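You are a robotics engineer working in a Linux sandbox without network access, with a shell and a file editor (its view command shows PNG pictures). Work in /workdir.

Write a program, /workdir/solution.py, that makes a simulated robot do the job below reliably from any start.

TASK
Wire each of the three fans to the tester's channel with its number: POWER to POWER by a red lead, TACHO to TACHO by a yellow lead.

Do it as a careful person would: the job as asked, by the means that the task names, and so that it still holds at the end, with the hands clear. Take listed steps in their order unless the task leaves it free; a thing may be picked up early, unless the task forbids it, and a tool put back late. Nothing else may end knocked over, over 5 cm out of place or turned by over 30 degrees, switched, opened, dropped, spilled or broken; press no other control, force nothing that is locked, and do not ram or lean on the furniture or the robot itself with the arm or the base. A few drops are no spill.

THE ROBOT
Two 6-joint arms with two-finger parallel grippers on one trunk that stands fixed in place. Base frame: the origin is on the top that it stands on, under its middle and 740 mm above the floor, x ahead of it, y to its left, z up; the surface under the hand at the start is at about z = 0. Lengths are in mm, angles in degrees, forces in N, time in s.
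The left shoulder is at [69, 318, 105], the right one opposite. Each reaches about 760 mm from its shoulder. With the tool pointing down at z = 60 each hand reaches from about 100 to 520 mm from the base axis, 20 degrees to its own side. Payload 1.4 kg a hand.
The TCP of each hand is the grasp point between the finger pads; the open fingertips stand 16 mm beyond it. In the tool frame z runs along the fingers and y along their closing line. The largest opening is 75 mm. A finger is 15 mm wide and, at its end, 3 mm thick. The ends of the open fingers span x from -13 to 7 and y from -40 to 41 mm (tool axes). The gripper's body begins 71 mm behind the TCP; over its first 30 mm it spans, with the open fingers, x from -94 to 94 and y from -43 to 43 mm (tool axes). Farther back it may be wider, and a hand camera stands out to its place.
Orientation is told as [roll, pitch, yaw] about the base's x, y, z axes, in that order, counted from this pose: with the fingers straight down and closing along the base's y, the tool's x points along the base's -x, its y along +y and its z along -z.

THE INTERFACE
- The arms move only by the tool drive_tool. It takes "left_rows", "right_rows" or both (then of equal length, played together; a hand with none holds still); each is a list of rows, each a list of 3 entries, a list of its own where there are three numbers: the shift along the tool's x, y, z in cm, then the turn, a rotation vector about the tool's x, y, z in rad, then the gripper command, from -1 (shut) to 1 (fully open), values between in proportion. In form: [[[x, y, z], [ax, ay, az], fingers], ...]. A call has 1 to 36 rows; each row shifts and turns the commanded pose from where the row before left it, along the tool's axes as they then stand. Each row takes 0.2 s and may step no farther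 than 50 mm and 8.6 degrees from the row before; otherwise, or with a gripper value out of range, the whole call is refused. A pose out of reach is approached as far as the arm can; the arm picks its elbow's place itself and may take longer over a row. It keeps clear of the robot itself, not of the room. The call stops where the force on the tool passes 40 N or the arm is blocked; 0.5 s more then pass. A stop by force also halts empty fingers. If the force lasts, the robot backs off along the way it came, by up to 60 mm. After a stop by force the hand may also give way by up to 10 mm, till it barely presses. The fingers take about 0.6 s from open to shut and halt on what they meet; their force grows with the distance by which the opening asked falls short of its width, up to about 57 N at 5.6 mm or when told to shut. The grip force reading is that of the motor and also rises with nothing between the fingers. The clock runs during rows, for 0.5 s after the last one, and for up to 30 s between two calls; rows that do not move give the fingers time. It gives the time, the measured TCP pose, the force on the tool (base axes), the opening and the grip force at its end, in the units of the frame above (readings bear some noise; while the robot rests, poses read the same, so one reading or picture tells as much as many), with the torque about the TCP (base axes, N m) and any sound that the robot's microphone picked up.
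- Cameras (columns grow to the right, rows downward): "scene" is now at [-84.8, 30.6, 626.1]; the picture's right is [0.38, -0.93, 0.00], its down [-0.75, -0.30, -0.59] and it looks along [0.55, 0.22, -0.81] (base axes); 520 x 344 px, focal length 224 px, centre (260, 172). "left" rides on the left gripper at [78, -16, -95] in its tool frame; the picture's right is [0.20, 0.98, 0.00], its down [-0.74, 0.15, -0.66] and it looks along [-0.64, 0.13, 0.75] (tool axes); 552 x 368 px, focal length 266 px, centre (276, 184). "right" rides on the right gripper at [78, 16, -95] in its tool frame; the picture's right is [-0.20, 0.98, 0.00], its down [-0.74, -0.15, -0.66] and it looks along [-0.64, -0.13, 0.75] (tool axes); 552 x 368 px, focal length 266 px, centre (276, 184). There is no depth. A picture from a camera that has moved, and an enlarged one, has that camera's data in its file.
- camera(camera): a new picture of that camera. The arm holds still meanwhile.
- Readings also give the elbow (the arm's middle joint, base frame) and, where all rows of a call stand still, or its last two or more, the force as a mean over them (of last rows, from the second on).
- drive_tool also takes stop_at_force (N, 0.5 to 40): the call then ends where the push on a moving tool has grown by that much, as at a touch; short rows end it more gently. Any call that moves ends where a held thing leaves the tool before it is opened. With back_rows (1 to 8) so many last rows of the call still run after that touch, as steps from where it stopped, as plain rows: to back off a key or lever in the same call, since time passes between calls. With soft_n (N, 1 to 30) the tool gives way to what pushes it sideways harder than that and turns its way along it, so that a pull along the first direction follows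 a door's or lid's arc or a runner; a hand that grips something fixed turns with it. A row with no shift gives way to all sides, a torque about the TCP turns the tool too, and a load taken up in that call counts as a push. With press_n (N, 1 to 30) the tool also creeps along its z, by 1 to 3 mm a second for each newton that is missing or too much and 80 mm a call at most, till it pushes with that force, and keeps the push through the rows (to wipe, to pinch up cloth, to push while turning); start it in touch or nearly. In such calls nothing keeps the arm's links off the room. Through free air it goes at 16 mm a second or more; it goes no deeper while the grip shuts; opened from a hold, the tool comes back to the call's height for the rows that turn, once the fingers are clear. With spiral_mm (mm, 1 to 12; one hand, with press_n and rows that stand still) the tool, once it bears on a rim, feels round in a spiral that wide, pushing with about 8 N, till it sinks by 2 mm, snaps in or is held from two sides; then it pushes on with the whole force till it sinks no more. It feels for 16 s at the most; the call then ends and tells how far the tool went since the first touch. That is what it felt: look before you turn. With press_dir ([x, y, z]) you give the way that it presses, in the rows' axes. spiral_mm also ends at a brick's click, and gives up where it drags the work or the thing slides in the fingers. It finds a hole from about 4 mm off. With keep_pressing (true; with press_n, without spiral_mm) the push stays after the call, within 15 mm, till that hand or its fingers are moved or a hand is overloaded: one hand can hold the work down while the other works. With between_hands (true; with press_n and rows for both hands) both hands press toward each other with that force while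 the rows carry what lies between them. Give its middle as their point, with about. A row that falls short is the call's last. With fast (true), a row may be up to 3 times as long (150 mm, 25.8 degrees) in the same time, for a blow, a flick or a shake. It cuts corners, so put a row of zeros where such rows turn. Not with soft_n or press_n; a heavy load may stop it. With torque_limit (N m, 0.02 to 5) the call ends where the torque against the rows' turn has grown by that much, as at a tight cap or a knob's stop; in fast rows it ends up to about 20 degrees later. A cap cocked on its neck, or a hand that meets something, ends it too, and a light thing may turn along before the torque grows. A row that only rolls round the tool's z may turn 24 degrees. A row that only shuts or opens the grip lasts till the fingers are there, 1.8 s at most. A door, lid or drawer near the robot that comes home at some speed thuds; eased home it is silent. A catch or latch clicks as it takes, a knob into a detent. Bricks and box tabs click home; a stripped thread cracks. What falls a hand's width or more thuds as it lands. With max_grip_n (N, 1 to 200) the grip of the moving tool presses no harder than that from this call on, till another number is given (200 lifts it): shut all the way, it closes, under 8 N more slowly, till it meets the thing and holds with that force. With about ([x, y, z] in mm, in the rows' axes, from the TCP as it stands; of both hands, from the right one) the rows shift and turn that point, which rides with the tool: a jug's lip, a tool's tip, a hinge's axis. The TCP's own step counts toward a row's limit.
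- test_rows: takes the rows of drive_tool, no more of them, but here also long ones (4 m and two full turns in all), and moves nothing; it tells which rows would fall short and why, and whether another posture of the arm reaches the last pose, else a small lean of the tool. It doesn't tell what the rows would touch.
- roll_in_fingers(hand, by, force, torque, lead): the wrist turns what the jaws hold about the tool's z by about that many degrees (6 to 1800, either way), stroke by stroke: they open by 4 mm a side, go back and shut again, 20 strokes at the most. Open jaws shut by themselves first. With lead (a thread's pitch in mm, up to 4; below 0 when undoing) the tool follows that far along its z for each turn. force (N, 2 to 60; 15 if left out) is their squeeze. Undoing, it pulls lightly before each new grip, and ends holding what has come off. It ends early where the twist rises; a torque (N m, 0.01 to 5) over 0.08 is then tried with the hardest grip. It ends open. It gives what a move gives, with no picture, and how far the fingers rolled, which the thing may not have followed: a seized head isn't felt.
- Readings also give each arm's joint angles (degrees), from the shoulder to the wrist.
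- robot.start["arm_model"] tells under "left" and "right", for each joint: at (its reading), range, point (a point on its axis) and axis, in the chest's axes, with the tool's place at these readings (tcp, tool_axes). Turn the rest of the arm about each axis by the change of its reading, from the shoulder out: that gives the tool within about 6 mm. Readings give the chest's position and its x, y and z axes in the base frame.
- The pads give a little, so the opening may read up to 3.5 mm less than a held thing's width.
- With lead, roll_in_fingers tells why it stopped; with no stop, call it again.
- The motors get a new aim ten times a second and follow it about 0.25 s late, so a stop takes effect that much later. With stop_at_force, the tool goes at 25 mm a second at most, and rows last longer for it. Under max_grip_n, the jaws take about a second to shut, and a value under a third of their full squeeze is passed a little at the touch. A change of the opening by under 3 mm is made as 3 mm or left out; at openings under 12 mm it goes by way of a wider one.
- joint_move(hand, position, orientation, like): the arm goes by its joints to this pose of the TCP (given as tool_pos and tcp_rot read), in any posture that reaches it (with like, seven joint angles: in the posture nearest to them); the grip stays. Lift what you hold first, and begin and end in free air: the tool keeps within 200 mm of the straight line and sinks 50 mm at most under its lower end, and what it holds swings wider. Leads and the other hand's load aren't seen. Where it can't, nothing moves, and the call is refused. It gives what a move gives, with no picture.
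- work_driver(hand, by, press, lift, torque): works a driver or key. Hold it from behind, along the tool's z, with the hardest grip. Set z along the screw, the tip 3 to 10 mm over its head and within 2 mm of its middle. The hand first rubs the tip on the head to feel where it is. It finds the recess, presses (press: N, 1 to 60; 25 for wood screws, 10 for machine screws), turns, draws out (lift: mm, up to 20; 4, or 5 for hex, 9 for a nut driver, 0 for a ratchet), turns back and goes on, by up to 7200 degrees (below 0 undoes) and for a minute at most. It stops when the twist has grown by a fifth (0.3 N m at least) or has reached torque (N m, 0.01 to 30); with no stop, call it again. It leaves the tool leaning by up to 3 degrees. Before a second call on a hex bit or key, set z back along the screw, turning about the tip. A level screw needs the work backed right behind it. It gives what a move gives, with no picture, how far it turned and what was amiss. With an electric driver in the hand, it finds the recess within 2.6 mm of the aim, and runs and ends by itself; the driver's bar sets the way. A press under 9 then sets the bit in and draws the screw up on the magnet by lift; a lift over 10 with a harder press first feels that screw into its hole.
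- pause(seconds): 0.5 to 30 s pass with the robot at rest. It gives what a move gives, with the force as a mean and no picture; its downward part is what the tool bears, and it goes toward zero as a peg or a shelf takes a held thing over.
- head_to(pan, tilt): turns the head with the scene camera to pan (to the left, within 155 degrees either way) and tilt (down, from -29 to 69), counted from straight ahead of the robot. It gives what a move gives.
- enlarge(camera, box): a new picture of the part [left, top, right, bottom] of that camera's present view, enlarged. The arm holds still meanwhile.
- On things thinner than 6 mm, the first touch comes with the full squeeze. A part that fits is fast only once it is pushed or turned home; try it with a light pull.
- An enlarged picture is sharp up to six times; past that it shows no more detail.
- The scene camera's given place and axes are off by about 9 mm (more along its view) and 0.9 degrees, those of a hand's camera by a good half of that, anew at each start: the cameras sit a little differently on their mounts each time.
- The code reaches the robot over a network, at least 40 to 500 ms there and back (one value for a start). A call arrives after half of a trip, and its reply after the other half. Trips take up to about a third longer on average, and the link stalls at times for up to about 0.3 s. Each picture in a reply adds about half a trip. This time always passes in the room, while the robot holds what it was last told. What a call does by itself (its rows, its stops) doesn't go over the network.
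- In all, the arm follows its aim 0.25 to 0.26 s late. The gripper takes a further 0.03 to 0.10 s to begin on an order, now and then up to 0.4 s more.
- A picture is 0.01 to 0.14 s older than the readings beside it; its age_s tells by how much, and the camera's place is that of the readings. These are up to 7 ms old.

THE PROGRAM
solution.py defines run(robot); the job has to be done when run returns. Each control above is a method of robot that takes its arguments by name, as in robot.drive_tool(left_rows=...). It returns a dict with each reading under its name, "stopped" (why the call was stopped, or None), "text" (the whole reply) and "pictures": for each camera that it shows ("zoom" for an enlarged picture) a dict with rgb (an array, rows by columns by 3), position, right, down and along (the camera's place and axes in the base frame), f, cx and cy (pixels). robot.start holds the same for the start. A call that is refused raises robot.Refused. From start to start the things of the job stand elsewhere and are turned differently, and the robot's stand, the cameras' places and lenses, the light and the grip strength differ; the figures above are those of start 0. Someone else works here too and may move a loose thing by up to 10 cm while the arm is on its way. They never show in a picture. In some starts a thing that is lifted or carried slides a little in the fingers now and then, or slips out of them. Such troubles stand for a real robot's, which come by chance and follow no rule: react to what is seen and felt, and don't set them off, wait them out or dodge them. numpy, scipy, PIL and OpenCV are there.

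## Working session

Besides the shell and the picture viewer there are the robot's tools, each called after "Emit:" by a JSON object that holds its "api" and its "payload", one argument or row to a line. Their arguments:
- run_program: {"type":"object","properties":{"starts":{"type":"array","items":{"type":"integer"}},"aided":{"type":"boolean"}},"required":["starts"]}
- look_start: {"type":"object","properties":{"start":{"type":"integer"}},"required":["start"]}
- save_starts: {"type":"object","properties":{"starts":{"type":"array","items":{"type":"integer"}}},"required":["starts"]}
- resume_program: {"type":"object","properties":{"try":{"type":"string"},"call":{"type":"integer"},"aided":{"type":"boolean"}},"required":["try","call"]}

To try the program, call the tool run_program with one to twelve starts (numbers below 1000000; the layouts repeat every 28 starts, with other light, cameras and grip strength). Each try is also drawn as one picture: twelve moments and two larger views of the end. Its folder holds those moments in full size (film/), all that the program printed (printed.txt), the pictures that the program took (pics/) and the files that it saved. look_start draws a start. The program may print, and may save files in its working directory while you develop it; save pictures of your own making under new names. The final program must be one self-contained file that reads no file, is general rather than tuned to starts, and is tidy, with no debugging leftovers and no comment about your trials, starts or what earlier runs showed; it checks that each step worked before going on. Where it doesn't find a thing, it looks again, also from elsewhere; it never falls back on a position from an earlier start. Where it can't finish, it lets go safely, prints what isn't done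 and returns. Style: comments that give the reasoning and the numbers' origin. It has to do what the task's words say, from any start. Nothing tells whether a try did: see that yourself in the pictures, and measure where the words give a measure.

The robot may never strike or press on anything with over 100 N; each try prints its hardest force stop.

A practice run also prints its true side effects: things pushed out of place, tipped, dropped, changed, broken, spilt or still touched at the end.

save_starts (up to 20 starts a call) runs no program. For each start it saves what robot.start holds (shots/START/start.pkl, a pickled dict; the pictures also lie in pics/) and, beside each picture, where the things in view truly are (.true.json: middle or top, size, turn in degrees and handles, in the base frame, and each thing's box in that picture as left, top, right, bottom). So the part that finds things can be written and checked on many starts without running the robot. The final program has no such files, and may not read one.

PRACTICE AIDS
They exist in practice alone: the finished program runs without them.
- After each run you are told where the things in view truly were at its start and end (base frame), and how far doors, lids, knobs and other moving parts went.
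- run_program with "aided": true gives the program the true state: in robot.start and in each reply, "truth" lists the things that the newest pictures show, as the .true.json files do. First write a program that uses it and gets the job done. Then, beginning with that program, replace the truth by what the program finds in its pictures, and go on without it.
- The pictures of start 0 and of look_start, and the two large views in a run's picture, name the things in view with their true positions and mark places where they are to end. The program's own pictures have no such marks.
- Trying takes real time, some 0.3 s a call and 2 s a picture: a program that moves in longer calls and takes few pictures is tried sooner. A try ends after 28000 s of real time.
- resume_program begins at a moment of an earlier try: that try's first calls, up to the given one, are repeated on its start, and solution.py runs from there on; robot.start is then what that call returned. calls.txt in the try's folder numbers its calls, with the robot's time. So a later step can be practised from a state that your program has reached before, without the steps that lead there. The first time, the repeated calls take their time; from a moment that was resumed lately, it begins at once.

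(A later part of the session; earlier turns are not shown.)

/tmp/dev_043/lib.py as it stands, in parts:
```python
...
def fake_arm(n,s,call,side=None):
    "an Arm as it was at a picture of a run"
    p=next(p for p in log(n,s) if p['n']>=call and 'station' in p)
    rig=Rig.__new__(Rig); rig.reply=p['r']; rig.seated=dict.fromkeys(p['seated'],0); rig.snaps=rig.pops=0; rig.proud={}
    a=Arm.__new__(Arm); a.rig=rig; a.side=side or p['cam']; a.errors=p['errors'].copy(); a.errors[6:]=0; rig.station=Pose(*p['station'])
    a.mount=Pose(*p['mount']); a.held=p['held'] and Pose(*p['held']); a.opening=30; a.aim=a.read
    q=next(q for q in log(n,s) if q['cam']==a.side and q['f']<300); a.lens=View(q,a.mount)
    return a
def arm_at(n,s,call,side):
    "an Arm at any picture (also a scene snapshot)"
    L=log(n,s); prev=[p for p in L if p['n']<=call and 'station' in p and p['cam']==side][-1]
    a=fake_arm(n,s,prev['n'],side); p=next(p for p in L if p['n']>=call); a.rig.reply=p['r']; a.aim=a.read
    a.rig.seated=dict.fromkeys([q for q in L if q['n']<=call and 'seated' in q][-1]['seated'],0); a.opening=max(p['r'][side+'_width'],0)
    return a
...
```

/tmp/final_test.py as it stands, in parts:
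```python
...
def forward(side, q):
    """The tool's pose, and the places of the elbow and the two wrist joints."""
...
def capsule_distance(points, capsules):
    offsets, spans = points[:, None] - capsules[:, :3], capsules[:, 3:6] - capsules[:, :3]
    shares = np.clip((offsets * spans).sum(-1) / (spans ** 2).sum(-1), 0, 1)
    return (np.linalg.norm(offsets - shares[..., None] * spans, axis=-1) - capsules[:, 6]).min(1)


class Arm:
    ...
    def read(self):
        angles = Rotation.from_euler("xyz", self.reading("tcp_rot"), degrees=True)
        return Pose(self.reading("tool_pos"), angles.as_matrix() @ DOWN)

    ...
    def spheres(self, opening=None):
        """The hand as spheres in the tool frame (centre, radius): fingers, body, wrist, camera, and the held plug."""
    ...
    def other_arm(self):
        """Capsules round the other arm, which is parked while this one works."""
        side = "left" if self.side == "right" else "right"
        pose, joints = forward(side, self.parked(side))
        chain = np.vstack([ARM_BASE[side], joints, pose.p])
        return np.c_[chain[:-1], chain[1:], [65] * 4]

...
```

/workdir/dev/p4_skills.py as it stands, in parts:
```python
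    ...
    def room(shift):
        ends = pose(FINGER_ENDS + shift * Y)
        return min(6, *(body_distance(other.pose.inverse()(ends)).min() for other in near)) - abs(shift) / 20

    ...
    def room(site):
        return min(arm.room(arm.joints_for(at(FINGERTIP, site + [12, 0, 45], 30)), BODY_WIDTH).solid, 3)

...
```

View /workdir/runs/044_start59/film.png

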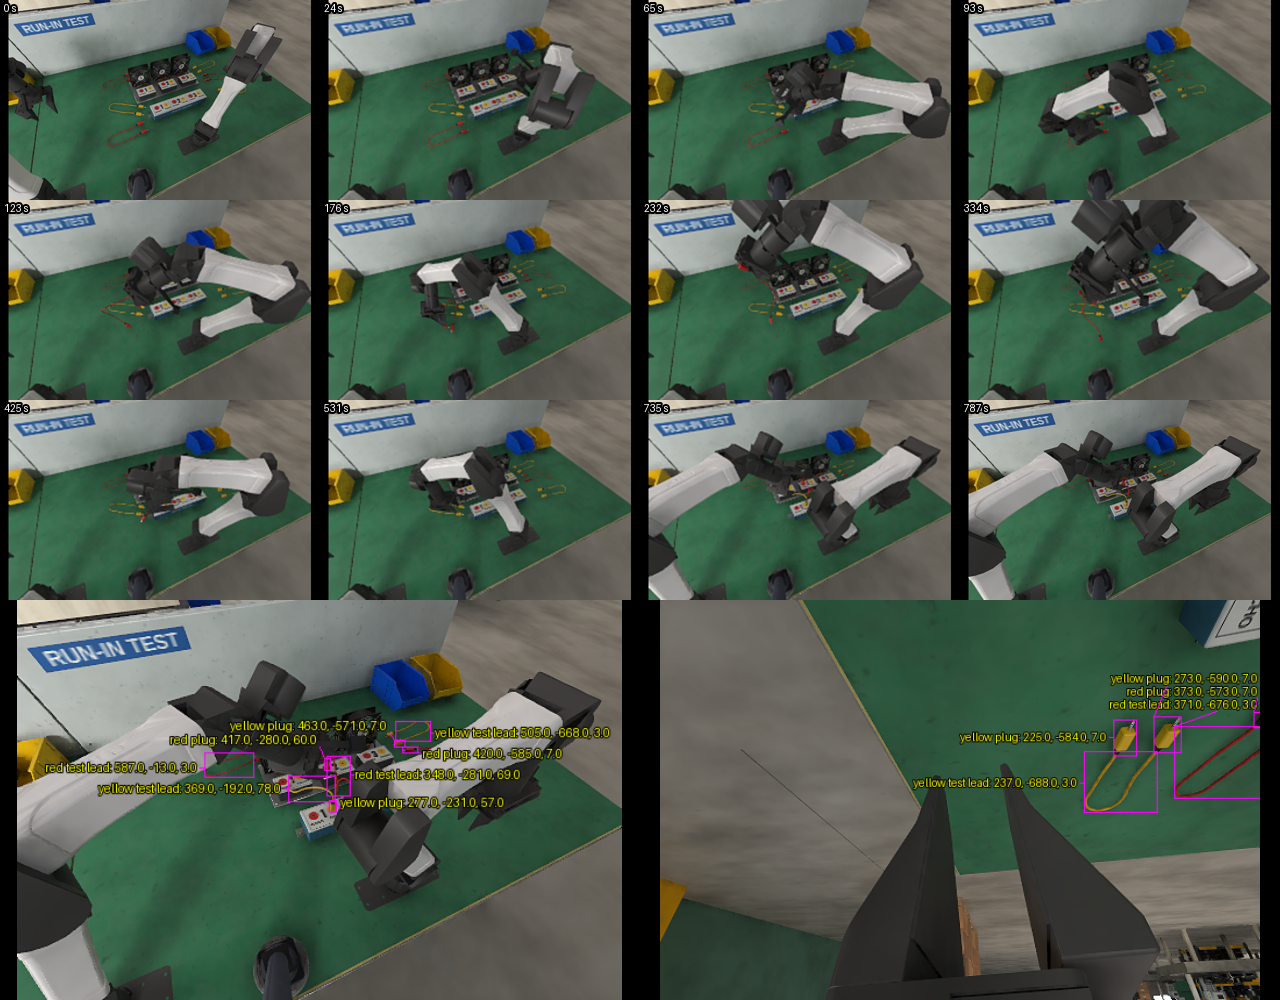

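```bash
cd /workdir; cat > /tmp/r4.py <<'E'
exec(open('/workdir/dev/lib.py').read())
a=arm_at(44,59,322,'left'); q=a.joints; print(q.round(),np.round(a.room(q)))
pose,j=forward('left',q); sp=a.spheres(); pts=np.vstack([pose(sp[:,:3]),j]); r=np.r_[sp[:,3],45,45,45]
d=capsule_distance(pts,a.other_arm)-r; i=d.argmin(); print(d.round(), pts[i].round(), a.other_arm.round())
a=fake_arm(44,59,316,'left'); print(np.round(a.room(a.joints)))
E
python3 /tmp/r4.py; grep -h "would meet" runs/0[34]*/detail.txt | grep -v "^.\[3[1-9][0-9]\] drive l t7" | sed -E 's/.*\(row [0-9]+: //' | cut -d';' -f1 | sort | uniq -c; grep -l "would meet" runs/0[34]*/detail.txt; for s in 58 67; do echo == $s; W=200 ./n.sh 44 $s | grep -v EXC | awk '/tester., 3, .red/{p=1} p' ; done
```

```text
[ -65.   25.   62.   50.    2. -106.] [ 32. 142.  32.  59.]
[108. 120.  98. 117.  88. 126.  77. 110. 144. 128. 138. 120. 137. 116. 149. 104. 133. 164.  95.  94.  22.  58. 244. 113.  89.] [ 168. -205.  351.] [[  60. -300.  105.   64. -169.  321.   65.]
 [  64. -169.  321.   57. -394.  435.   65.]
 [  57. -394.  435.   56. -418.  365.   65.]
 [  56. -418.  365.   56. -430.  193.   65.]]
[ 30. 131.  30.  47.]
     58 the arm would meet the robot's body
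runs/030_start1/detail.txt
runs/030_start12/detail.txt
runs/030_start4/detail.txt
runs/034_start12/detail.txt
runs/034_start4/detail.txt
runs/037_start4/detail.txt
runs/038_start32/detail.txt
runs/038_start42/detail.txt
runs/039_start31/detail.txt
runs/043_start57/detail.txt
runs/043_start60/detail.txt
runs/043_start72/detail.txt
runs/044_start59/detail.txt
== 58
[559] insert ('tester', 3, 'red') yaw 0 tip [ 0.5  0.2 -1.5] 0.1 0 -> [  0.8   0.1 -10.1] True
[562] tow right [999, 16]
[576] cord [ 291. -350.    2.] yaw 120 tilt/lean [-20. -10.] 0.0
[576] TROUBLE missed the yellow cord
[586] survey 1 [y(274,-242,9)@109q100, y(321,-228,9)@109q100]
[586] tow right [115, 16]
[599] cord [ 289. -339.    2.] yaw 120 tilt/lean [-20. -10.] 2.6
[599] draw out to [ -52. -322.    7.] -140 7
[614] survey 1 [y(82,-160,8)@78q98, y(62,-172,7)@106q96]
[617] grasp y(61,-173,10)@107q95 yaw -71 tilt/lean [-10.  10.]
[626] draw out to [ -52. -322.    7.] -140 67
[631] lay y(-10,-275,7)@-150q0 pitch -176 cost 9
[642] survey 1 [y(-3,-270,8)@30q100, y(-27,-297,16)@-18/s13r-15q86]
[642] tow left [4, 4]
[652] cord [ -58. -289.    2.] yaw 30 tilt/lean [-20.   0.] 2.6
[652] draw out to [  -3. -366.    7.] -125 55
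[663] survey 1 [y(52,-267,15)@-8/s-16r-42q82]
[666] grasp y(49,-270,20)@-9/s-18r-37q81 yaw 166 tilt/lean [-27. -25.]
[675] draw out to [  -3. -366.    7.] -125 115
[688] drive l t1538.9 [  35. -142.   48.] yaw -1 tilt -8 F[0.1, 0.6, 0.2] w0.0  stopped in row 12 (left hand): the held thing left the tool; the commanded pose is now the measured one 
[688] TROUBLE the arm was stopped
[697] survey 1 [y(82,-176,7)@92q100]
[697] tow left [18, 6]
[708] cord [  88. -259.    2.] yaw -89 tilt/lean [10. 10.] 0.0
[708] TROUBLE missed the yellow cord
[714] survey 1 [y(9,-344,8)@-108q100, y(82,-176,8)@91q100]
[717] grasp y(7,-343,7)@-107q100 yaw 61 tilt/lean [-27.  -1.]
[726] draw out to [ -52. -322.    7.] -140 127
[742] push y -140.0 p0 63 tilt -4 [2. 3. 0.] [18.  1. -5.] -> [-3. -0. 32.] 26
[760] insert ('fan', 3, 'yellow') yaw 30 tip [ 0.3 -1.1  0.3] 0.2 0 -> [ -0.1  -0.1 -13.8] True
[768] survey 2 [y(81,-231,8)@-128q92]
[770] grasp y(80,-232,8)@-130q100 yaw 50 tilt/lean [10. -0.]
[790] drive l t1759.5 [  37. -146.   50.] yaw -2 tilt -6 F[0.2, 0.5, 0.2] w0.0  stopped in row 9 (left hand): the held thing left the tool; the commanded pose is now the measured one 
[790] TROUBLE the arm was stopped
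[797] survey 1 [y(67,-150,7)@-180q82]
[799] grasp y(64,-153,15)@168/s29r28q92 yaw -7 tilt/lean [20. 25.]
[818] drive l t1812.6 [  34. -145.   57.] yaw -0 tilt 9 F[-0.7, 0.5, -1.2] w0.0  stopped in row 4 (left hand): the held thing left the tool; the commanded pose is now the measured one 
[818] TROUBLE the arm was stopped
[831] drive l t1837.5 [ 136. -163.  113.] yaw 30 tilt 20 F[-0.1, -0.5, -1.4] w13.1   ['heard=pop']
[831] unplugged ('fan', 3, 'yellow') 13.1
[831] draw out to [  54. -396.    7.] -110 170
[857] insert ('fan', 3, 'yellow') yaw 30 tip [ 0.1  0.6 -2.1] 0.2 0 -> [  0.3   0.1 -13.9] True
[872] survey 5 [y(82,-224,8)@-120q77]
[874] grasp y(83,-226,13)@-123q100 yaw 57 tilt/lean [13.  0.]
[894] drive l t1978.3 [  37. -145.   48.] yaw -1 tilt -6 F[6.5, -3.7, 0.5] w0.0  stopped in row 9 (left hand): the held thing left the tool; the commanded pose is now the measured one 
[894] TROUBLE the arm was stopped
[902] survey 1 [y(61,-155,8)@168q88]
[904] grasp y(60,-159,17)@153/s30r33q92 yaw -21 tilt/lean [22. 28.]
[930] push y -140.0 p0 81 tilt -10 [ 3.  2. -0.] [ 28. -12.  -7.] -> [-6. -0. 30.] 31
[948] insert ('tester', 3, 'yellow') yaw 0 tip [ 0.2  0.9 -1.1] 0.4 0 -> [  0.4  -0.1 -13.6] True
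[970] inspect 3 f2r[-0.3] t2r[-1.1] f1y[1.] t1y[0.7] f1r[0.9] t1r[-0.9] f2y[0.2] t2y[-0.6] f3r[0.4] t3r[-0.1] f3y[-0.4] t3y[0.1]
== 67
[503] insert ('tester', 3, 'red') yaw 0 tip [-0.4  0.1 -1.1] 0.2 0 -> [-0.   0.2 -9.7] True
[506] tow right [29, 6]
[525] cord [ 225. -299.    2.] yaw -91 tilt/lean [-20.   0.] 3.0
[525] draw out to [ -52. -322.    7.] -140 7
[540] survey 1 [y(33,-169,8)@95q95, y(10,-275,10)@-143q100]
[542] grasp y(8,-275,10)@-143q100 yaw 37 tilt/lean [-9. -1.]
[551] draw out to [ -52. -322.    7.] -140 67
[567] push y -140.0 p0 81 tilt -10 [2. 3. 1.] [12. -2. -4.] -> [-3.  0. 29.] 19
[587] drive l t1250.7 [ 131. -167.   90.] yaw 31 tilt 22 F[0.1, -0.8, 1.2] w13.2 {'stop_at_force': 0.5} stopped in row 1 (left hand): the force on the tool changed by as much as was asked; the comman
[588] insert ('fan', 3, 'yellow') yaw 30 tip [1.6 0.4 2.9] 0.4 0 -> [4.8 1.1 2.6] False
[617] drive l t1299.9 [ 128. -169.   92.] yaw 31 tilt 21 F[-5.2, 7.2, -2.4] w13.2 {'stop_at_force': 0.5} stopped in row 2 (left hand): the force on the tool changed by as much as was asked; the comma
[618] insert ('fan', 3, 'yellow') yaw 30 tip [-0.1 -0.7  5.3] 0.1 0 -> [3.7 0.7 3.4] False
[621] draw out to [  -3. -366.    7.] -125 121
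[659] drive l t1385.8 [ 129. -163.   92.] yaw 30 tilt 20 F[1.2, -1.4, 1.6] w13.2 {'stop_at_force': 0.5} stopped in row 2 (left hand): the force on the tool changed by as much as was asked; the comman
[660] insert ('fan', 3, 'yellow') yaw 30 tip [0.1 3.2 4.1] 0.7 0 -> [2.1 4.8 3.9] False
[695] drive l t1445.2 [ 133. -160.   94.] yaw 30 tilt 19 F[1.1, 0.2, 2.0] w13.2 {'stop_at_force': 0.5} stopped in row 3 (left hand): the force on the tool changed by as much as was asked; the command
[696] insert ('fan', 3, 'yellow') yaw 30 tip [-0.4  3.7  4. ] 2.2 0 -> [3.9 4.1 2.7] False
[699] TROUBLE the plug doesn't go into TACHO of fan 3
[703] lay y(-10,-275,7)@-150q0 pitch 19 cost 9
[712] survey 1 [y(-46,-214,10)@127q100, y(-9,-271,9)@-139q97]
[714] grasp y(-10,-271,19)@-136/s17r-3q82 yaw 42 tilt/lean [-11.  -3.]
[723] draw out to [ -52. -322.    7.] -140 127
[739] push y -140.0 p0 67 tilt -6 [1. 3. 1.] [15.  0. -5.] -> [ 0.  0. 27.] 22
[764] drive l t1590.0 [ 131. -165.   91.] yaw 31 tilt 24 F[0.5, -0.7, 0.7] w13.2 {'stop_at_force': 0.5} stopped in row 2 (left hand): the force on the tool changed by as much as was asked; the comman
[765] insert ('fan', 3, 'yellow') yaw 30 tip [0.5 0.3 4.6] 0.2 0 -> [5.3 2.3 3.2] False
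[787] drive l t1632.2 [ 131. -168.   90.] yaw 32 tilt 26 F[1.3, -0.6, 1.7] w13.2 {'stop_at_force': 0.5} stopped in row 2 (left hand): the force on the tool changed by as much as was asked; the comman
[788] insert ('fan', 3, 'yellow') yaw 30 tip [-0.9 -1.1  4.8] 0.1 0 -> [6.7 1.  2.7] False
[791] draw out to [  54. -396.    7.] -110 174
[829] drive l t1718.6 [ 136. -170.   93.] yaw 31 tilt 25 F[1.6, -1.4, 0.9] w13.2 {'stop_at_force': 0.5} stopped in row 2 (left hand): the force on the tool changed by as much as was asked; the comman
[830] insert ('fan', 3, 'yellow') yaw 30 tip [ 2.8 -1.4  4.9] 1.3 0 -> [ 8.8 -0.2  3.5] False
[865] drive l t1775.5 [ 133. -160.   91.] yaw 29 tilt 23 F[1.7, -1.2, 0.4] w13.2 {'stop_at_force': 0.5} stopped in row 2 (left hand): the force on the tool changed by as much as was asked; the comman
[866] insert ('fan', 3, 'yellow') yaw 30 tip [-0.   1.6  3.8] 0.5 0 -> [3.1 4.8 3. ] False
[869] TROUBLE the plug doesn't go into TACHO of fan 3
[873] lay y(-10,-275,7)@-150q0 pitch 22 cost 9
[882] survey 1 [y(-20,-304,10)@-179q100, y(15,-267,14)@-97/s0r8q95]
[882] tow left [6, 4]
[893] cord [  39. -303.    2.] yaw -164 tilt/lean [-20.   0.] 2.6
[893] draw out to [  -3. -366.    7.] -125 117
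[903] survey 1 [y(77,-276,9)@-30q100]
[905] grasp y(76,-274,11)@-29q99 yaw -29 tilt/lean [42.  0.]
[914] draw out to [  -3. -366.    7.] -125 178
[919] lay y(20,-305,7)@-150q0 pitch -47 cost 12
[929] survey 1 [y(-12,-250,9)@-122q100, y(-2,-315,10)@-174q100]
[931] grasp y(-4,-320,17)@-174q98 yaw 3 tilt/lean [-18.  -9.]
[940] draw out to [ -52. -322.    7.] -140 187
[957] push y -140.0 p0 70 tilt -7 [ 2.  3. -0.] [16. -5. -4.] -> [-3.  0. 29.] 19
[977] drive l t2063.6 [ 132. -165.   90.] yaw 30 tilt 21 F[5.2, -4.9, 2.6] w13.2 {'stop_at_force': 0.5} stopped in row 2 (left hand): the force on the tool changed by as much as was asked; the comman
[978] insert ('fan', 3, 'yellow') yaw 30 tip [1.9 1.3 2.6] 0.1 0 -> [4.4 1.5 3.1] False
[1007] drive l t2114.0 [ 140. -162.   90.] yaw 31 tilt 22 F[3.4, -3.8, -0.3] w13.2 {'stop_at_force': 0.5} stopped in row 2 (left hand): the force on the tool changed by as much as was asked; the comm
[1008] insert ('fan', 3, 'yellow') yaw 30 tip [8.  2.7 2.1] 1.7 0 -> [10.4  3.   2.6] False
[1011] draw out to [ 118. -410.    7.] -95 225
[1049] drive l t2199.3 [ 134. -168.   91.] yaw 31 tilt 21 F[1.3, -0.7, 0.9] w13.2 {'stop_at_force': 0.5} stopped in row 3 (left hand): the force on the tool changed by as much as was asked; the comma
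[1050] insert ('fan', 3, 'yellow') yaw 30 tip [ 3.1 -0.3  3.1] 0.7 0 -> [ 5.5 -0.6  3.9] False
[1085] drive l t2258.8 [ 129. -158.   92.] yaw 30 tilt 20 F[1.3, -1.4, 1.0] w13.2 {'stop_at_force': 0.5} stopped in row 3 (left hand): the force on the tool changed by as much as was asked; the comma
[1086] insert ('fan', 3, 'yellow') yaw 30 tip [-3.7  6.6  2.5] 1.6 0 -> [-0.7  7.3  2.2] False
[1089] TROUBLE the plug doesn't go into TACHO of fan 3
[1093] lay y(-10,-275,7)@-150q0 pitch 19 cost 9
[1103] survey 1 [y(47,-276,9)@-33q99, y(72,-244,17)@126/s-13r-28q92]
[1105] grasp y(45,-274,12)@-32q91 yaw -32 tilt/lean [42. -0.]
[1114] draw out to [  54. -396.    7.] -110 228
[1119] lay y(20,-305,7)@-150q0 pitch -47 cost 12
[1129] survey 1 [y(73,-351,10)@-76q76, y(19,-302,20)@-120/s33r-44q92]
[1129] tow left [6, 4]
[1140] cord [  30. -337.    2.] yaw -135 tilt/lean [-10.   0.] 0.3
[1140] TROUBLE missed the yellow cord
[1148] survey 1 [y(72,-356,15)@-71/s3r-40q81, y(51,-392,9)@-82q88]
[1154] grasp y(77,-358,21)@-76/s-0r-33q90 yaw -80 tilt/lean [35.  1.]
[1162] TROUBLE missed the yellow plug
[1183] inspect 3 f2r[-0.5] t2r[-1.3] f1y[-0.3] t1y[0.8] f1r[-0.8] t1r[-1.4] f2y[-0.2] t2y[-0.3] f3r[0.7] t3r[-0.3]
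[1204] survey 6 [y(267,42,47)@152q80]
[1229] survey 6 [y(73,-353,13)@-82/s1r-34q92, y(62,-406,20)@-147/s24r2q92]
[1235] grasp y(66,-407,20)@-147/s24r4q92 yaw 54 tilt/lean [-31.  -5.]
[1244] draw out to [  -3. -366.    7.] -125 236
[1260] push y -140.0 p0 41 tilt -4 [2. 2. 0.] [18.  1. -5.] -> [-1. -0. 30.] 6
[1272] insert ('fan', 3, 'yellow') yaw -70 tip [ 1.  -0.3 -2. ] 0.9 0 -> [  0.5  -1.  -15.2] True
[1280] survey 1 [y(-6,-263,9)@134q91]
[1282] grasp y(-9,-265,11)@131q99 yaw -49 tilt/lean [-1. -3.]
[1303] push y -140.0 p0 98 tilt -10 [-1.  4.  1.] [19. -0. -5.] -> [-0.  0. 29.] 26
[1323] drive l t2816.1 [ -12. -124.   86.] yaw -1 tilt 26 F[-1.4, 1.3, 1.3] w12.9 {'stop_at_force': 0.5} stopped in row 2 (left hand): the force on the tool changed by as much as was asked; the comma
[1324] insert ('tester', 3, 'yellow') yaw 0 tip [ 1.5 -0.3  0.3] 0.2 0 -> [-1.4  1.7  1.1] False
[1342] insert ('tester', 3, 'yellow') yaw 0 tip [ 0.1  0.1 -0.6] 0.2 0 -> [ -0.5   0.1 -13.6] True
[1362] inspect 2 f2r[-0.2] t2r[-0.5] f1y[0.3] t1y[-0.8] f1r[0.3] t1r[-0.6] f2y[-0.] t2y[-1.3] f3r[0.1] t3r[-0.7] f3y[-0.3] t3y[0.1]
```

```bash
cd /workdir/dev; ls; wc -l p*.py; cat p2_arm.py
```

```text
e20.py
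e21.py
e22.py
e23.py
e30.py
e31.py
e_res.py
ed.py
final.py
kin.py
lib.py
mk.sh
mkres.py
names.py
old
p0_head.py
p1_vision.py
p2_arm.py
p3_look.py
p4_skills.py
p5_job.py
snaps.py
spy.py
stations.pkl
t_kin.py
   116 p0_head.py
   478 p1_vision.py
   418 p2_arm.py
   185 p3_look.py
   508 p4_skills.py
   339 p5_job.py
  2044 total


# ---------------------------------------------------------------------------------------------------------------------
# The arms
# ---------------------------------------------------------------------------------------------------------------------

# Links and ranges are those of robot.start["arm_model"]. The six joints: swing, shoulder, elbow, and the wrist's pitch,
# yaw and roll. The swing is trimmed to what is needed, and the elbow's range ends short of the stretched arm, where the
# soft joints can't be steered finely.
ARM_BASE = {"left": np.array([60.0, 300.0, 105.0]), "right": np.array([60.0, -300.0, 105.0])}
SHOULDER, UPPER_ARM, FOREARM, FOREARM_BEND, WRIST = 20.0, 264.0, 252.2, 13.76, 74.0
WRIST_TO_TCP = np.array([44.0, 0.0, 166.3])
JOINT_RANGE = np.array([[-140, -88, 32, -88, -88, -118], [140, 118, 175, 88, 88, 118]])
LEAST_REACH = 50  # a wrist right over the swing's axis leaves the swing undefined, and behind it the arm would flip
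FOLDED = np.array([-35.0, 112.0, 84.0, 0.0, 0.0])  # all but the swing: the hand drawn in, well above the cords
DOWN = np.diag([-1.0, 1.0, -1.0])  # the tool's axes at zero roll, pitch and yaw
FULL_OPENING = 75.0
# Capsules, by two ends and a radius, measured in pictures: the trunk, the head's mast, the arms' bases and their feet.
ROBOT_BODY = np.array([[0, 0, 0, 0, 0, 60, 65], [0, 0, 150, -110, 0, 600, 25]]
                      + [[x, y, 0, x, y, 120, 55] for x, y, _ in ARM_BASE.values()]
                      + [[x, y - 72, 35, x, y + 72, 35, 52] for x, y, _ in ARM_BASE.values()])
UPPER_ARM_RADIUS = 52

# Clearances: from the fixed things, from the robot itself, the lesser of these (solid), and from the wired cords.
Room = collections.namedtuple("Room", "solid things robot cords")


class Trouble(Exception):
    """A step didn't work out."""


SETBACKS = (Trouble, ValueError, IndexError, cv2.error)  # a fit to a useless picture may end in one of the last three


def tool_axes(yaw, tilt=0.0):
    """Fingers down, then tilted toward the heading yaw; the camera is on the other side."""
    return turn(Z * yaw) @ turn(-Y * tilt) @ DOWN


def link_slopes(q):
    return np.radians([q[1], q[1] + q[2] - FOREARM_BEND, q[1] + q[2] + q[3]])


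def reach(q):
    """How far the wrist is ahead of the swing's axis."""
    return SHOULDER + np.sin(link_slopes(q)) @ [UPPER_ARM, FOREARM, WRIST]


def forward(side, q):
    """The tool's pose, and the places of the elbow and the two wrist joints."""
    swing, slopes = turn(Z * q[0]), link_slopes(q)
    links = np.array([np.sin(slopes), 0 * slopes, np.cos(slopes)]).T * [[UPPER_ARM], [FOREARM], [WRIST]]
    joints = ARM_BASE[side] + (SHOULDER * X + np.cumsum(links, 0)) @ swing.T
    axes = swing @ turn(Y * (q[1] + q[2] + q[3])) @ turn(X * q[4]) @ turn(Z * q[5])
    return Pose(joints[-1] + axes @ WRIST_TO_TCP, axes), joints


def inverse(side, pose):
    """The joint angles, elbow up, whatever their ranges."""
    wrist = pose(-WRIST_TO_TCP) - ARM_BASE[side]
    swing = heading(wrist)
    m = turn(-Z * swing) @ pose.R
    slope = (np.degrees(np.arctan2(m[0, 2], m[2, 2])) + 45) % 360 - 45
    r = np.hypot(*wrist[:2]) - SHOULDER - WRIST * np.sin(np.radians(slope))
    z = wrist[2] - WRIST * np.cos(np.radians(slope))
    cosine = np.clip((r * r + z * z - UPPER_ARM ** 2 - FOREARM ** 2) / (2 * UPPER_ARM * FOREARM), -1, 1)
    bend = np.arccos(cosine)
    lift = np.degrees(np.arctan2(r, z) - np.arctan2(FOREARM * np.sin(bend), UPPER_ARM + FOREARM * cosine))
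    elbow = np.degrees(bend) + FOREARM_BEND
    return np.array([swing, lift, elbow, slope - lift - elbow, np.degrees(np.arcsin(np.clip(-m[1, 2], -1, 1))),
                     np.degrees(np.arctan2(m[1, 0], m[1, 1]))])


def slack(q):
    """The least travel that any joint has left; a degree at the shoulder moves the wrist by up to 7 mm."""
    return float(min((q - JOINT_RANGE[0]).min(), (JOINT_RANGE[1] - q).min(), (reach(q) - LEAST_REACH) / 7))


def within_range(q, margin=1):
    """Shoulder and wrist make up for what the elbow lacks, so that the hand falls short but doesn't dive."""
    overstretch = max(JOINT_RANGE[0, 2] + margin - q[2], 0)
    q = q + overstretch * np.array([0, -0.5, 1, -0.5, 0, 0])
    return np.clip(q, JOINT_RANGE[0] + margin, JOINT_RANGE[1] - margin)


def eased(steps):
    """Shares of a way, gentle at both ends, with no stride longer than 1 / steps."""
    n = int(steps * np.pi / 2) + 1
    return (1 - np.cos(np.pi * np.arange(1, n + 1) / n)) / 2


def straight(start, goal, step):
    d = start.offset_to(goal)
    steps = max(np.linalg.norm(d[:3]) / step, np.linalg.norm(d[3:]) / min(7.0, step))  # a row may turn 8.6 degrees
    return [start.nudged(d * share) for share in eased(steps)]


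def apart(a, b):
    """A degree counts as the 3.5 mm by which it moves the wrist."""
    return np.linalg.norm(a.offset_to(b) * [1, 1, 1, 3.5, 3.5, 3.5])


def box_distance(points, boxes):
    d = np.abs(points[:, None] - boxes.mean(1)) - np.ptp(boxes, axis=1) / 2
    return (np.linalg.norm(np.maximum(d, 0), axis=-1) + np.minimum(d.max(-1), 0)).min(1)


def capsule_distance(points, capsules):
    offsets, spans = points[:, None] - capsules[:, :3], capsules[:, 3:6] - capsules[:, :3]
    shares = np.clip((offsets * spans).sum(-1) / (spans ** 2).sum(-1), 0, 1)
    return (np.linalg.norm(offsets - shares[..., None] * spans, axis=-1) - capsules[:, 6]).min(1)


class Arm:
    """One arm with its hand and camera.

    read (the reading) and aim (the sum of all rows sent) are tool poses in the robot's own terms. here and target are
    what these truly amount to in the station's frame, by the errors that the camera has revealed so far.
    """

    def __init__(self, rig, side):
        self.rig, self.side = rig, side
        self.aim = self.read
        self.adrift = False  # whether the robot's commanded pose may have parted from aim
        self.opening = FULL_OPENING
        self.held = None  # the held plug's pose in the tool frame
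        picture = rig.call("camera", camera=side)["pictures"][side]
        self.mount = self.read.inverse() @ picture_pose(picture)
        self.lens = View(picture, self.mount)
        self.errors = np.zeros(9)  # of the six joints' readings, and of the station's x, y and yaw
        self.sightings = []

    # ----- Where the arm is

    def reading(self, name):
        return self.rig.reply[f"{self.side}_{name}"]

    @property
    def read(self):
        angles = Rotation.from_euler("xyz", self.reading("tcp_rot"), degrees=True)
        return Pose(self.reading("tool_pos"), angles.as_matrix() @ DOWN)

    def station(self, errors=None):
        e = self.errors if errors is None else errors
        return self.rig.station.nudged(np.array([e[6], e[7], 0, 0, 0, e[8]]))

    def place(self, q, errors=None):
        e = self.errors if errors is None else errors
        return self.station(e).inverse() @ forward(self.side, q + e[:6])[0]

    def joints_for(self, goal):
        return inverse(self.side, self.station() @ goal) - self.errors[:6]

    @property
    def joints(self):
        return inverse(self.side, self.read)

    @property
    def here(self):
        return self.place(self.joints)

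    @property
    def target(self):
        return self.place(inverse(self.side, self.aim))

    @property
    def base(self):
        return self.station().inverse()(ARM_BASE[self.side])

    def look(self, point=None, span=None):
        """A picture; with a point, enlarged to about span mm across it."""
        here = self.here
        picture = self.rig.picture(self.side, self.lens, None if point is None else here.inverse()(point), span)
        return View(picture, here @ self.mount)

    def orient(self, search=30):
        """Take a picture, and learn from the discs in it where the hand is. Returns it, and whether that worked."""
        view = self.look()
        if not self.sightings:  # till then, arm and scene camera together may be off by half the discs' spacing
            search, station = 45, find_station(view)
            view.pose = station.inverse() @ view.pose if station else view.pose
        located = locate_camera(view, search) >= ENOUGH_RIM
        if located:
            self.learn(view.pose @ self.mount.inverse())
        view.pose = self.here @ self.mount
        return view, located

    def learn(self, seen):
        """Fit the errors to the last sightings of the hand.

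        They change with posture and load, so the newest sighting is met exactly; older ones, good for some 4 mm and a
        degree, tell how to share it among the joints. The priors are the stated errors of arm and scene camera.
        """
        self.sightings = self.sightings[-15:] + [(self.joints, seen)]
        noise = np.tile([4.0] * 3 + [1.0] * 3, (len(self.sightings), 1))
        noise[-1] /= 30

        def misfit(e):
            return (np.array([pose.offset_to(self.place(q, e)) for q, pose in self.sightings]) / noise).ravel()

        for _ in range(2):
            self.errors = improve(misfit, self.errors, np.array([2.0] * 6 + [12, 12, 1.5]), 1.0, 1e3)

    def calibrate(self):
        """Find the camera's place on the hand by the open fingertips; before a dark background, turn and look again.

        It is off by some 5 mm. Over twice that may be a wrong patch, so it has to show before another background too.
        """
        self.opening, earlier = FULL_OPENING, []
        for offset in (0, 25, -25, 50, -50):
            self.fold(offset)
            view = self.look(self.here(FINGERTIP), 150)
            view.pose = self.mount
            error = mount_error(view, self.reading("width"))
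            if error is None:
                continue
            if np.abs(error).max() < 10 or any(np.linalg.norm(error - other) < 1.5 for other in earlier):
                self.mount = self.lens.pose = self.mount.shifted(error)
                return
            earlier.append(error)
        raise Trouble("the hand's camera can't make out the fingertips")

    # ----- What it must keep clear of

    def spheres(self, opening=None):
        """The hand as spheres in the tool frame (centre, radius): fingers, body, wrist, camera, and the held plug."""
        w = (self.opening if opening is None else opening) / 2
        finger = [[5, w + 2, 14, 2], [-11, w + 2, 8, 2], [0, w + 5, -15, 7], [-22, w + 5, -15, 7],
                  [-3, w + 12, -42, 10], [-45, w + 12, -42, 10],
                  [-8, 29, -72, 18], [-44, 29, -72, 18], [-80, 29, -72, 18]]
        camera = self.mount.p + [7, 0, -9]
        rest = [[-44, 0, -120, 35], [-44, 0, -166, 40], [*camera, 18], [45, camera[1], -112, 8]]
        if self.held and opening is None:
            rest += [[*self.held([0, 0, z]), 7] for z in (-10, 7)]
        return np.vstack([finger, np.array(finger) * [1, -1, 1, 1], rest])

    def parked(self, side, offset=0.0):
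        """Drawn in, and turned outward square to the station, so that neither hand nor elbow is near it."""
        bearing = heading(self.rig.station([100, 0, 0]) - ARM_BASE[side])
        return np.r_[np.clip(bearing + 90 * np.sign(ARM_BASE[side][1]) + offset, -130, 130), FOLDED]

    def other_arm(self):
        """Capsules round the other arm, which is parked while this one works."""
        side = "left" if self.side == "right" else "right"
        pose, joints = forward(side, self.parked(side))
        chain = np.vstack([ARM_BASE[side], joints, pose.p])
        return np.c_[chain[:-1], chain[1:], [65] * 4]

    def room(self, q, opening=None):
        """The clearances in that posture; with an opening given, those of the bare hand."""
        pose, joints = forward(self.side, q + self.errors[:6])
        spheres = self.spheres(opening)
        points = np.vstack([pose(spheres[:, :3]), joints, (joints[0] + joints[1]) / 2])
        radii = np.r_[spheres[:, 3], 45, 45, 45, 35]
        upper_arm = np.r_[ARM_BASE[self.side] + turn(Z * q[0]) @ X * SHOULDER, joints[0], UPPER_ARM_RADIUS]
        robot = np.r_[capsule_distance(points[:-4], np.vstack([ROBOT_BODY, upper_arm])) - radii[:-4],
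                      capsule_distance(points, self.other_arm) - radii]
        points = self.station().inverse()(points)
        # The fingertips are steered by sight and have to work near walls and on the mat, so they need no margin.
        boxes = box_distance(points, self.rig.obstacles) - radii + 6 * (radii < 3)
        things = min(boxes.min(), (points[:, 2] - radii)[radii > 7].min())
        return Room(min(things, robot.min()), things, robot.min(), (box_distance(points, self.rig.cords) - radii).min())

    # ----- Moving

    def drive(self, poses, **options):
        """Send the poses (in the robot's terms) as rows. Returns whether the arm got through them."""
        for first in range(0, len(poses), 36):
            part = [self.aim] + poses[first:first + 36]
            fingers = 2 * self.opening / FULL_OPENING - 1
            rows = [[(step.p / 10).tolist(), np.radians(turn_of(step.R)).tolist(), fingers]
                    for step in (a.inverse() @ b for a, b in zip(part, part[1:]))]
            reply = self.rig.call("drive_tool", **{self.side + "_rows": rows}, **options)
            # A stop resets the commanded pose to the measured one; a row that falls short ends the call near that row.
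            short = re.search(r"out of reach.*?row (\d+)", reply["text"])
            reached = part[int(short[1]) - 1:int(short[1]) + 1] if short else part[-1:]
            self.aim = self.read if reply["stopped"] else min(reached, key=lambda pose: apart(pose, self.read))
            self.adrift |= bool(short or reply["stopped"] or "press_n" in options)
            if reply["stopped"] or apart(self.aim, part[-1]) > 25:
                return False
        return True

    def regain_aim(self):
        """Rows are relative, so an unknown offset would stay for good; a joint move is absolute and clears it."""
        angles = Rotation.from_matrix(self.aim.R @ DOWN.T).as_euler("xyz", degrees=True)
        with contextlib.suppress(Trouble):
            reply = self.rig.call("joint_move", hand=self.side, position=self.aim.p.tolist(),
                                  orientation=angles.tolist(), like=list(self.reading("joint angles")))
            self.adrift = bool(reply["stopped"])
        if self.adrift and self.rig.reply["stopped"]:
            self.aim = self.read

    def go(self, *goals, step=20.0):
        """In straight lines, by step mm a row at most; two rows at rest let the arm catch up."""
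        poses, start = [], self.aim
        for goal in goals:
            poses += straight(start, forward(self.side, within_range(self.joints_for(goal)))[0], step)
            start = poses[-1]
        if not self.drive(poses + poses[-1:] * 2):
            raise Trouble("the arm was stopped")

    def correct(self, goal, step=6.0):
        """Move the aim by what the hand still lacks, which makes up for sag and friction."""
        if np.linalg.norm(self.reading("wrist_force")) > 20:  # more than friction: going on would only add to it
            raise Trouble("the hand is held back by something")
        self.go(self.target.nudged(self.here.offset_to(goal)), step=step)

    def through(self, postures, speed=1.0):
        """In straight lines of the joints, which keeps them in range; 35 mm and 7 degrees are safely within a row."""
        poses, start = [], inverse(self.side, self.aim)
        for end in postures:
            coarse = [forward(self.side, start + (end - start) * s)[0] for s in np.linspace(0, 1, 11)]
            steps = np.reshape([a.offset_to(b) for a, b in zip(coarse, coarse[1:])], (-1, 2, 3))
            shares = eased(10 * (np.linalg.norm(steps, axis=2) / [35.0, 7.0]).max() / speed)
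            poses += [forward(self.side, start + (end - start) * share)[0] for share in shares]
            start = end
        if not self.drive(poses + poses[-1:] * 3):
            raise Trouble("the arm was stopped on its way")

    def detours(self, q):
        """Postures by way of which the arm may leave or reach q, with their costs. Lifting a plug drags its lead."""
        pose, lift_cost = forward(self.side, q)[0], 4 if self.held else 0.4
        found = [(0, q), (5000, np.r_[q[0], FOLDED])]
        for up, inward in ((30, 0), (70, 0), (120, 0), (180, 0), (250, 0), (20, 60), (90, 120), (180, 190)):
            aside = inverse(self.side, pose.shifted(turn(Z * q[0]) @ [-inward, 0, up]))
            if min(reach(q) - inward, reach(within_range(aside, 4))) > LEAST_REACH:
                found.append((up * lift_cost + inward * 15, within_range(aside, 4)))
        return [(cost, tuple(posture)) for cost, posture in found]

    def route(self, goal, leeway):
        """The postures of the best way that touches nothing solid; it keeps 20 mm off, and off the cords, if it can."""
        start, end = tuple(inverse(self.side, self.aim)), tuple(within_range(self.joints_for(goal)))
        needed = min(3.0, self.room(start).solid - 2, self.room(end).solid - 2) - leeway

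        @functools.lru_cache(None)
        def strain(a, b):
            degrees = np.abs(np.subtract(b, a) * [1, 1, 1, 0.5, 0.5, 0.3]).max()  # the wrist has shorter levers
            solid, _, _, cords = np.array([self.room(q) for q in np.linspace(a, b, int(degrees / 3) + 2)]).T
            nearness = np.maximum(20 - solid, 0) ** 2 / 4 + np.clip(10 - cords, 0, 30)
            return degrees * nearness.mean() if solid.min() >= needed else np.inf

        best = (np.inf, None)
        ways = [(a + b, [start, first, last, end]) for a, first in self.detours(start) for b, last in self.detours(end)]
        for cost, way in sorted(ways):
            for leg in (0, 2, 1):
                if cost < best[0]:
                    cost += strain(way[leg], way[leg + 1])
            best = min(best, (cost, way), key=lambda option: option[0])
        if best[1] is None:
            raise Trouble("no clear way for the arm")
        return [np.array(b) for a, b in zip(best[1], best[1][1:]) if a != b]

    def travel(self, goal, speed=1.0):
        if self.adrift:
            self.regain_aim()
        try:
            way = self.route(goal, 0)
        except Trouble:  # hemmed in: use up the margins of the spheres and boxes, slowly
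            way, speed = self.route(goal, 8), 0.25
        self.through(way, speed)

    def fold(self, offset=0.0):
        self.travel(self.place(np.r_[inverse(self.side, self.aim)[0], FOLDED]))
        self.through([self.parked(self.side, offset)])

    def grip(self, opening, force=None):
        self.opening = opening
        self.drive([self.aim], **({"max_grip_n": force} if force else {}))

    def holds(self, thicker_than):
        return self.opening == 0 and thicker_than < self.reading("width") < 22  # a plug with a cord beside it at most


class Rig:
    """The robot, and what is known of the station."""

    def __init__(self, robot):
        self.robot, self.reply = robot, robot.start
        self.station = None  # in the base frame, as the scene camera saw it
        self.seated = {}  # jack: the hand's yaw with which its plug went in
        self.proud = {}  # jack: how far its plug was seen to stand out
        self.snaps = 0  # a plug snaps as it goes home,
        self.pops = 0  # and pops as it comes out; these are the ones that haven't been looked into
        self.arms = {side: Arm(self, side) for side in ARM_BASE}

    def call(self, control, **arguments):
        try:
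            reply = getattr(self.robot, control)(**arguments)
        except self.robot.Refused as refusal:
            raise Trouble(f"{control} was refused: {refusal}") from None
        if "left_tool_pos" in reply:
            self.reply = reply
        heard = str(reply.get("heard", ""))
        self.snaps += "snap" in heard
        self.pops += "pop" in heard
        return reply

    def picture(self, camera, lens, point, span):
        if point is None:
            return self.call("camera", camera=camera)["pictures"][camera]
        half = lens.size / 2 * np.clip(span * lens.scale(point) / lens.size[0], 1 / 6, 1)  # sharp up to six times
        middle = np.clip(lens.project(point), half, lens.size - half)
        box = np.r_[middle - half, middle + half].round().astype(int).tolist()
        return self.call("enlarge", camera=camera, box=box)["pictures"]["zoom"]

    @property
    def obstacles(self):
        """The fixed things, and the seated plugs with their reliefs and the stiff beginning of their cords."""
        plugs = [[JACKS[jack] - [9, 9, 0], JACKS[jack] + [9, 9, 45]] for jack in self.seated]
        return np.vstack([STATION_BOXES, BENCH_BOXES, np.reshape(plugs, (-1, 2, 3))])

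    @property
    def cords(self):
        """The space that the wired cords may take: they arch up from their plugs, toward the fans and outward."""
        arches = [np.sort([place - [20, 25 * np.sign(place[1]), 0], place + [90, 90 * np.sign(place[1]), 120]], 0)
                  for place in map(JACKS.get, self.seated)]
        return np.vstack([BENCH_BOXES, np.reshape(arches, (-1, 2, 3))])
```

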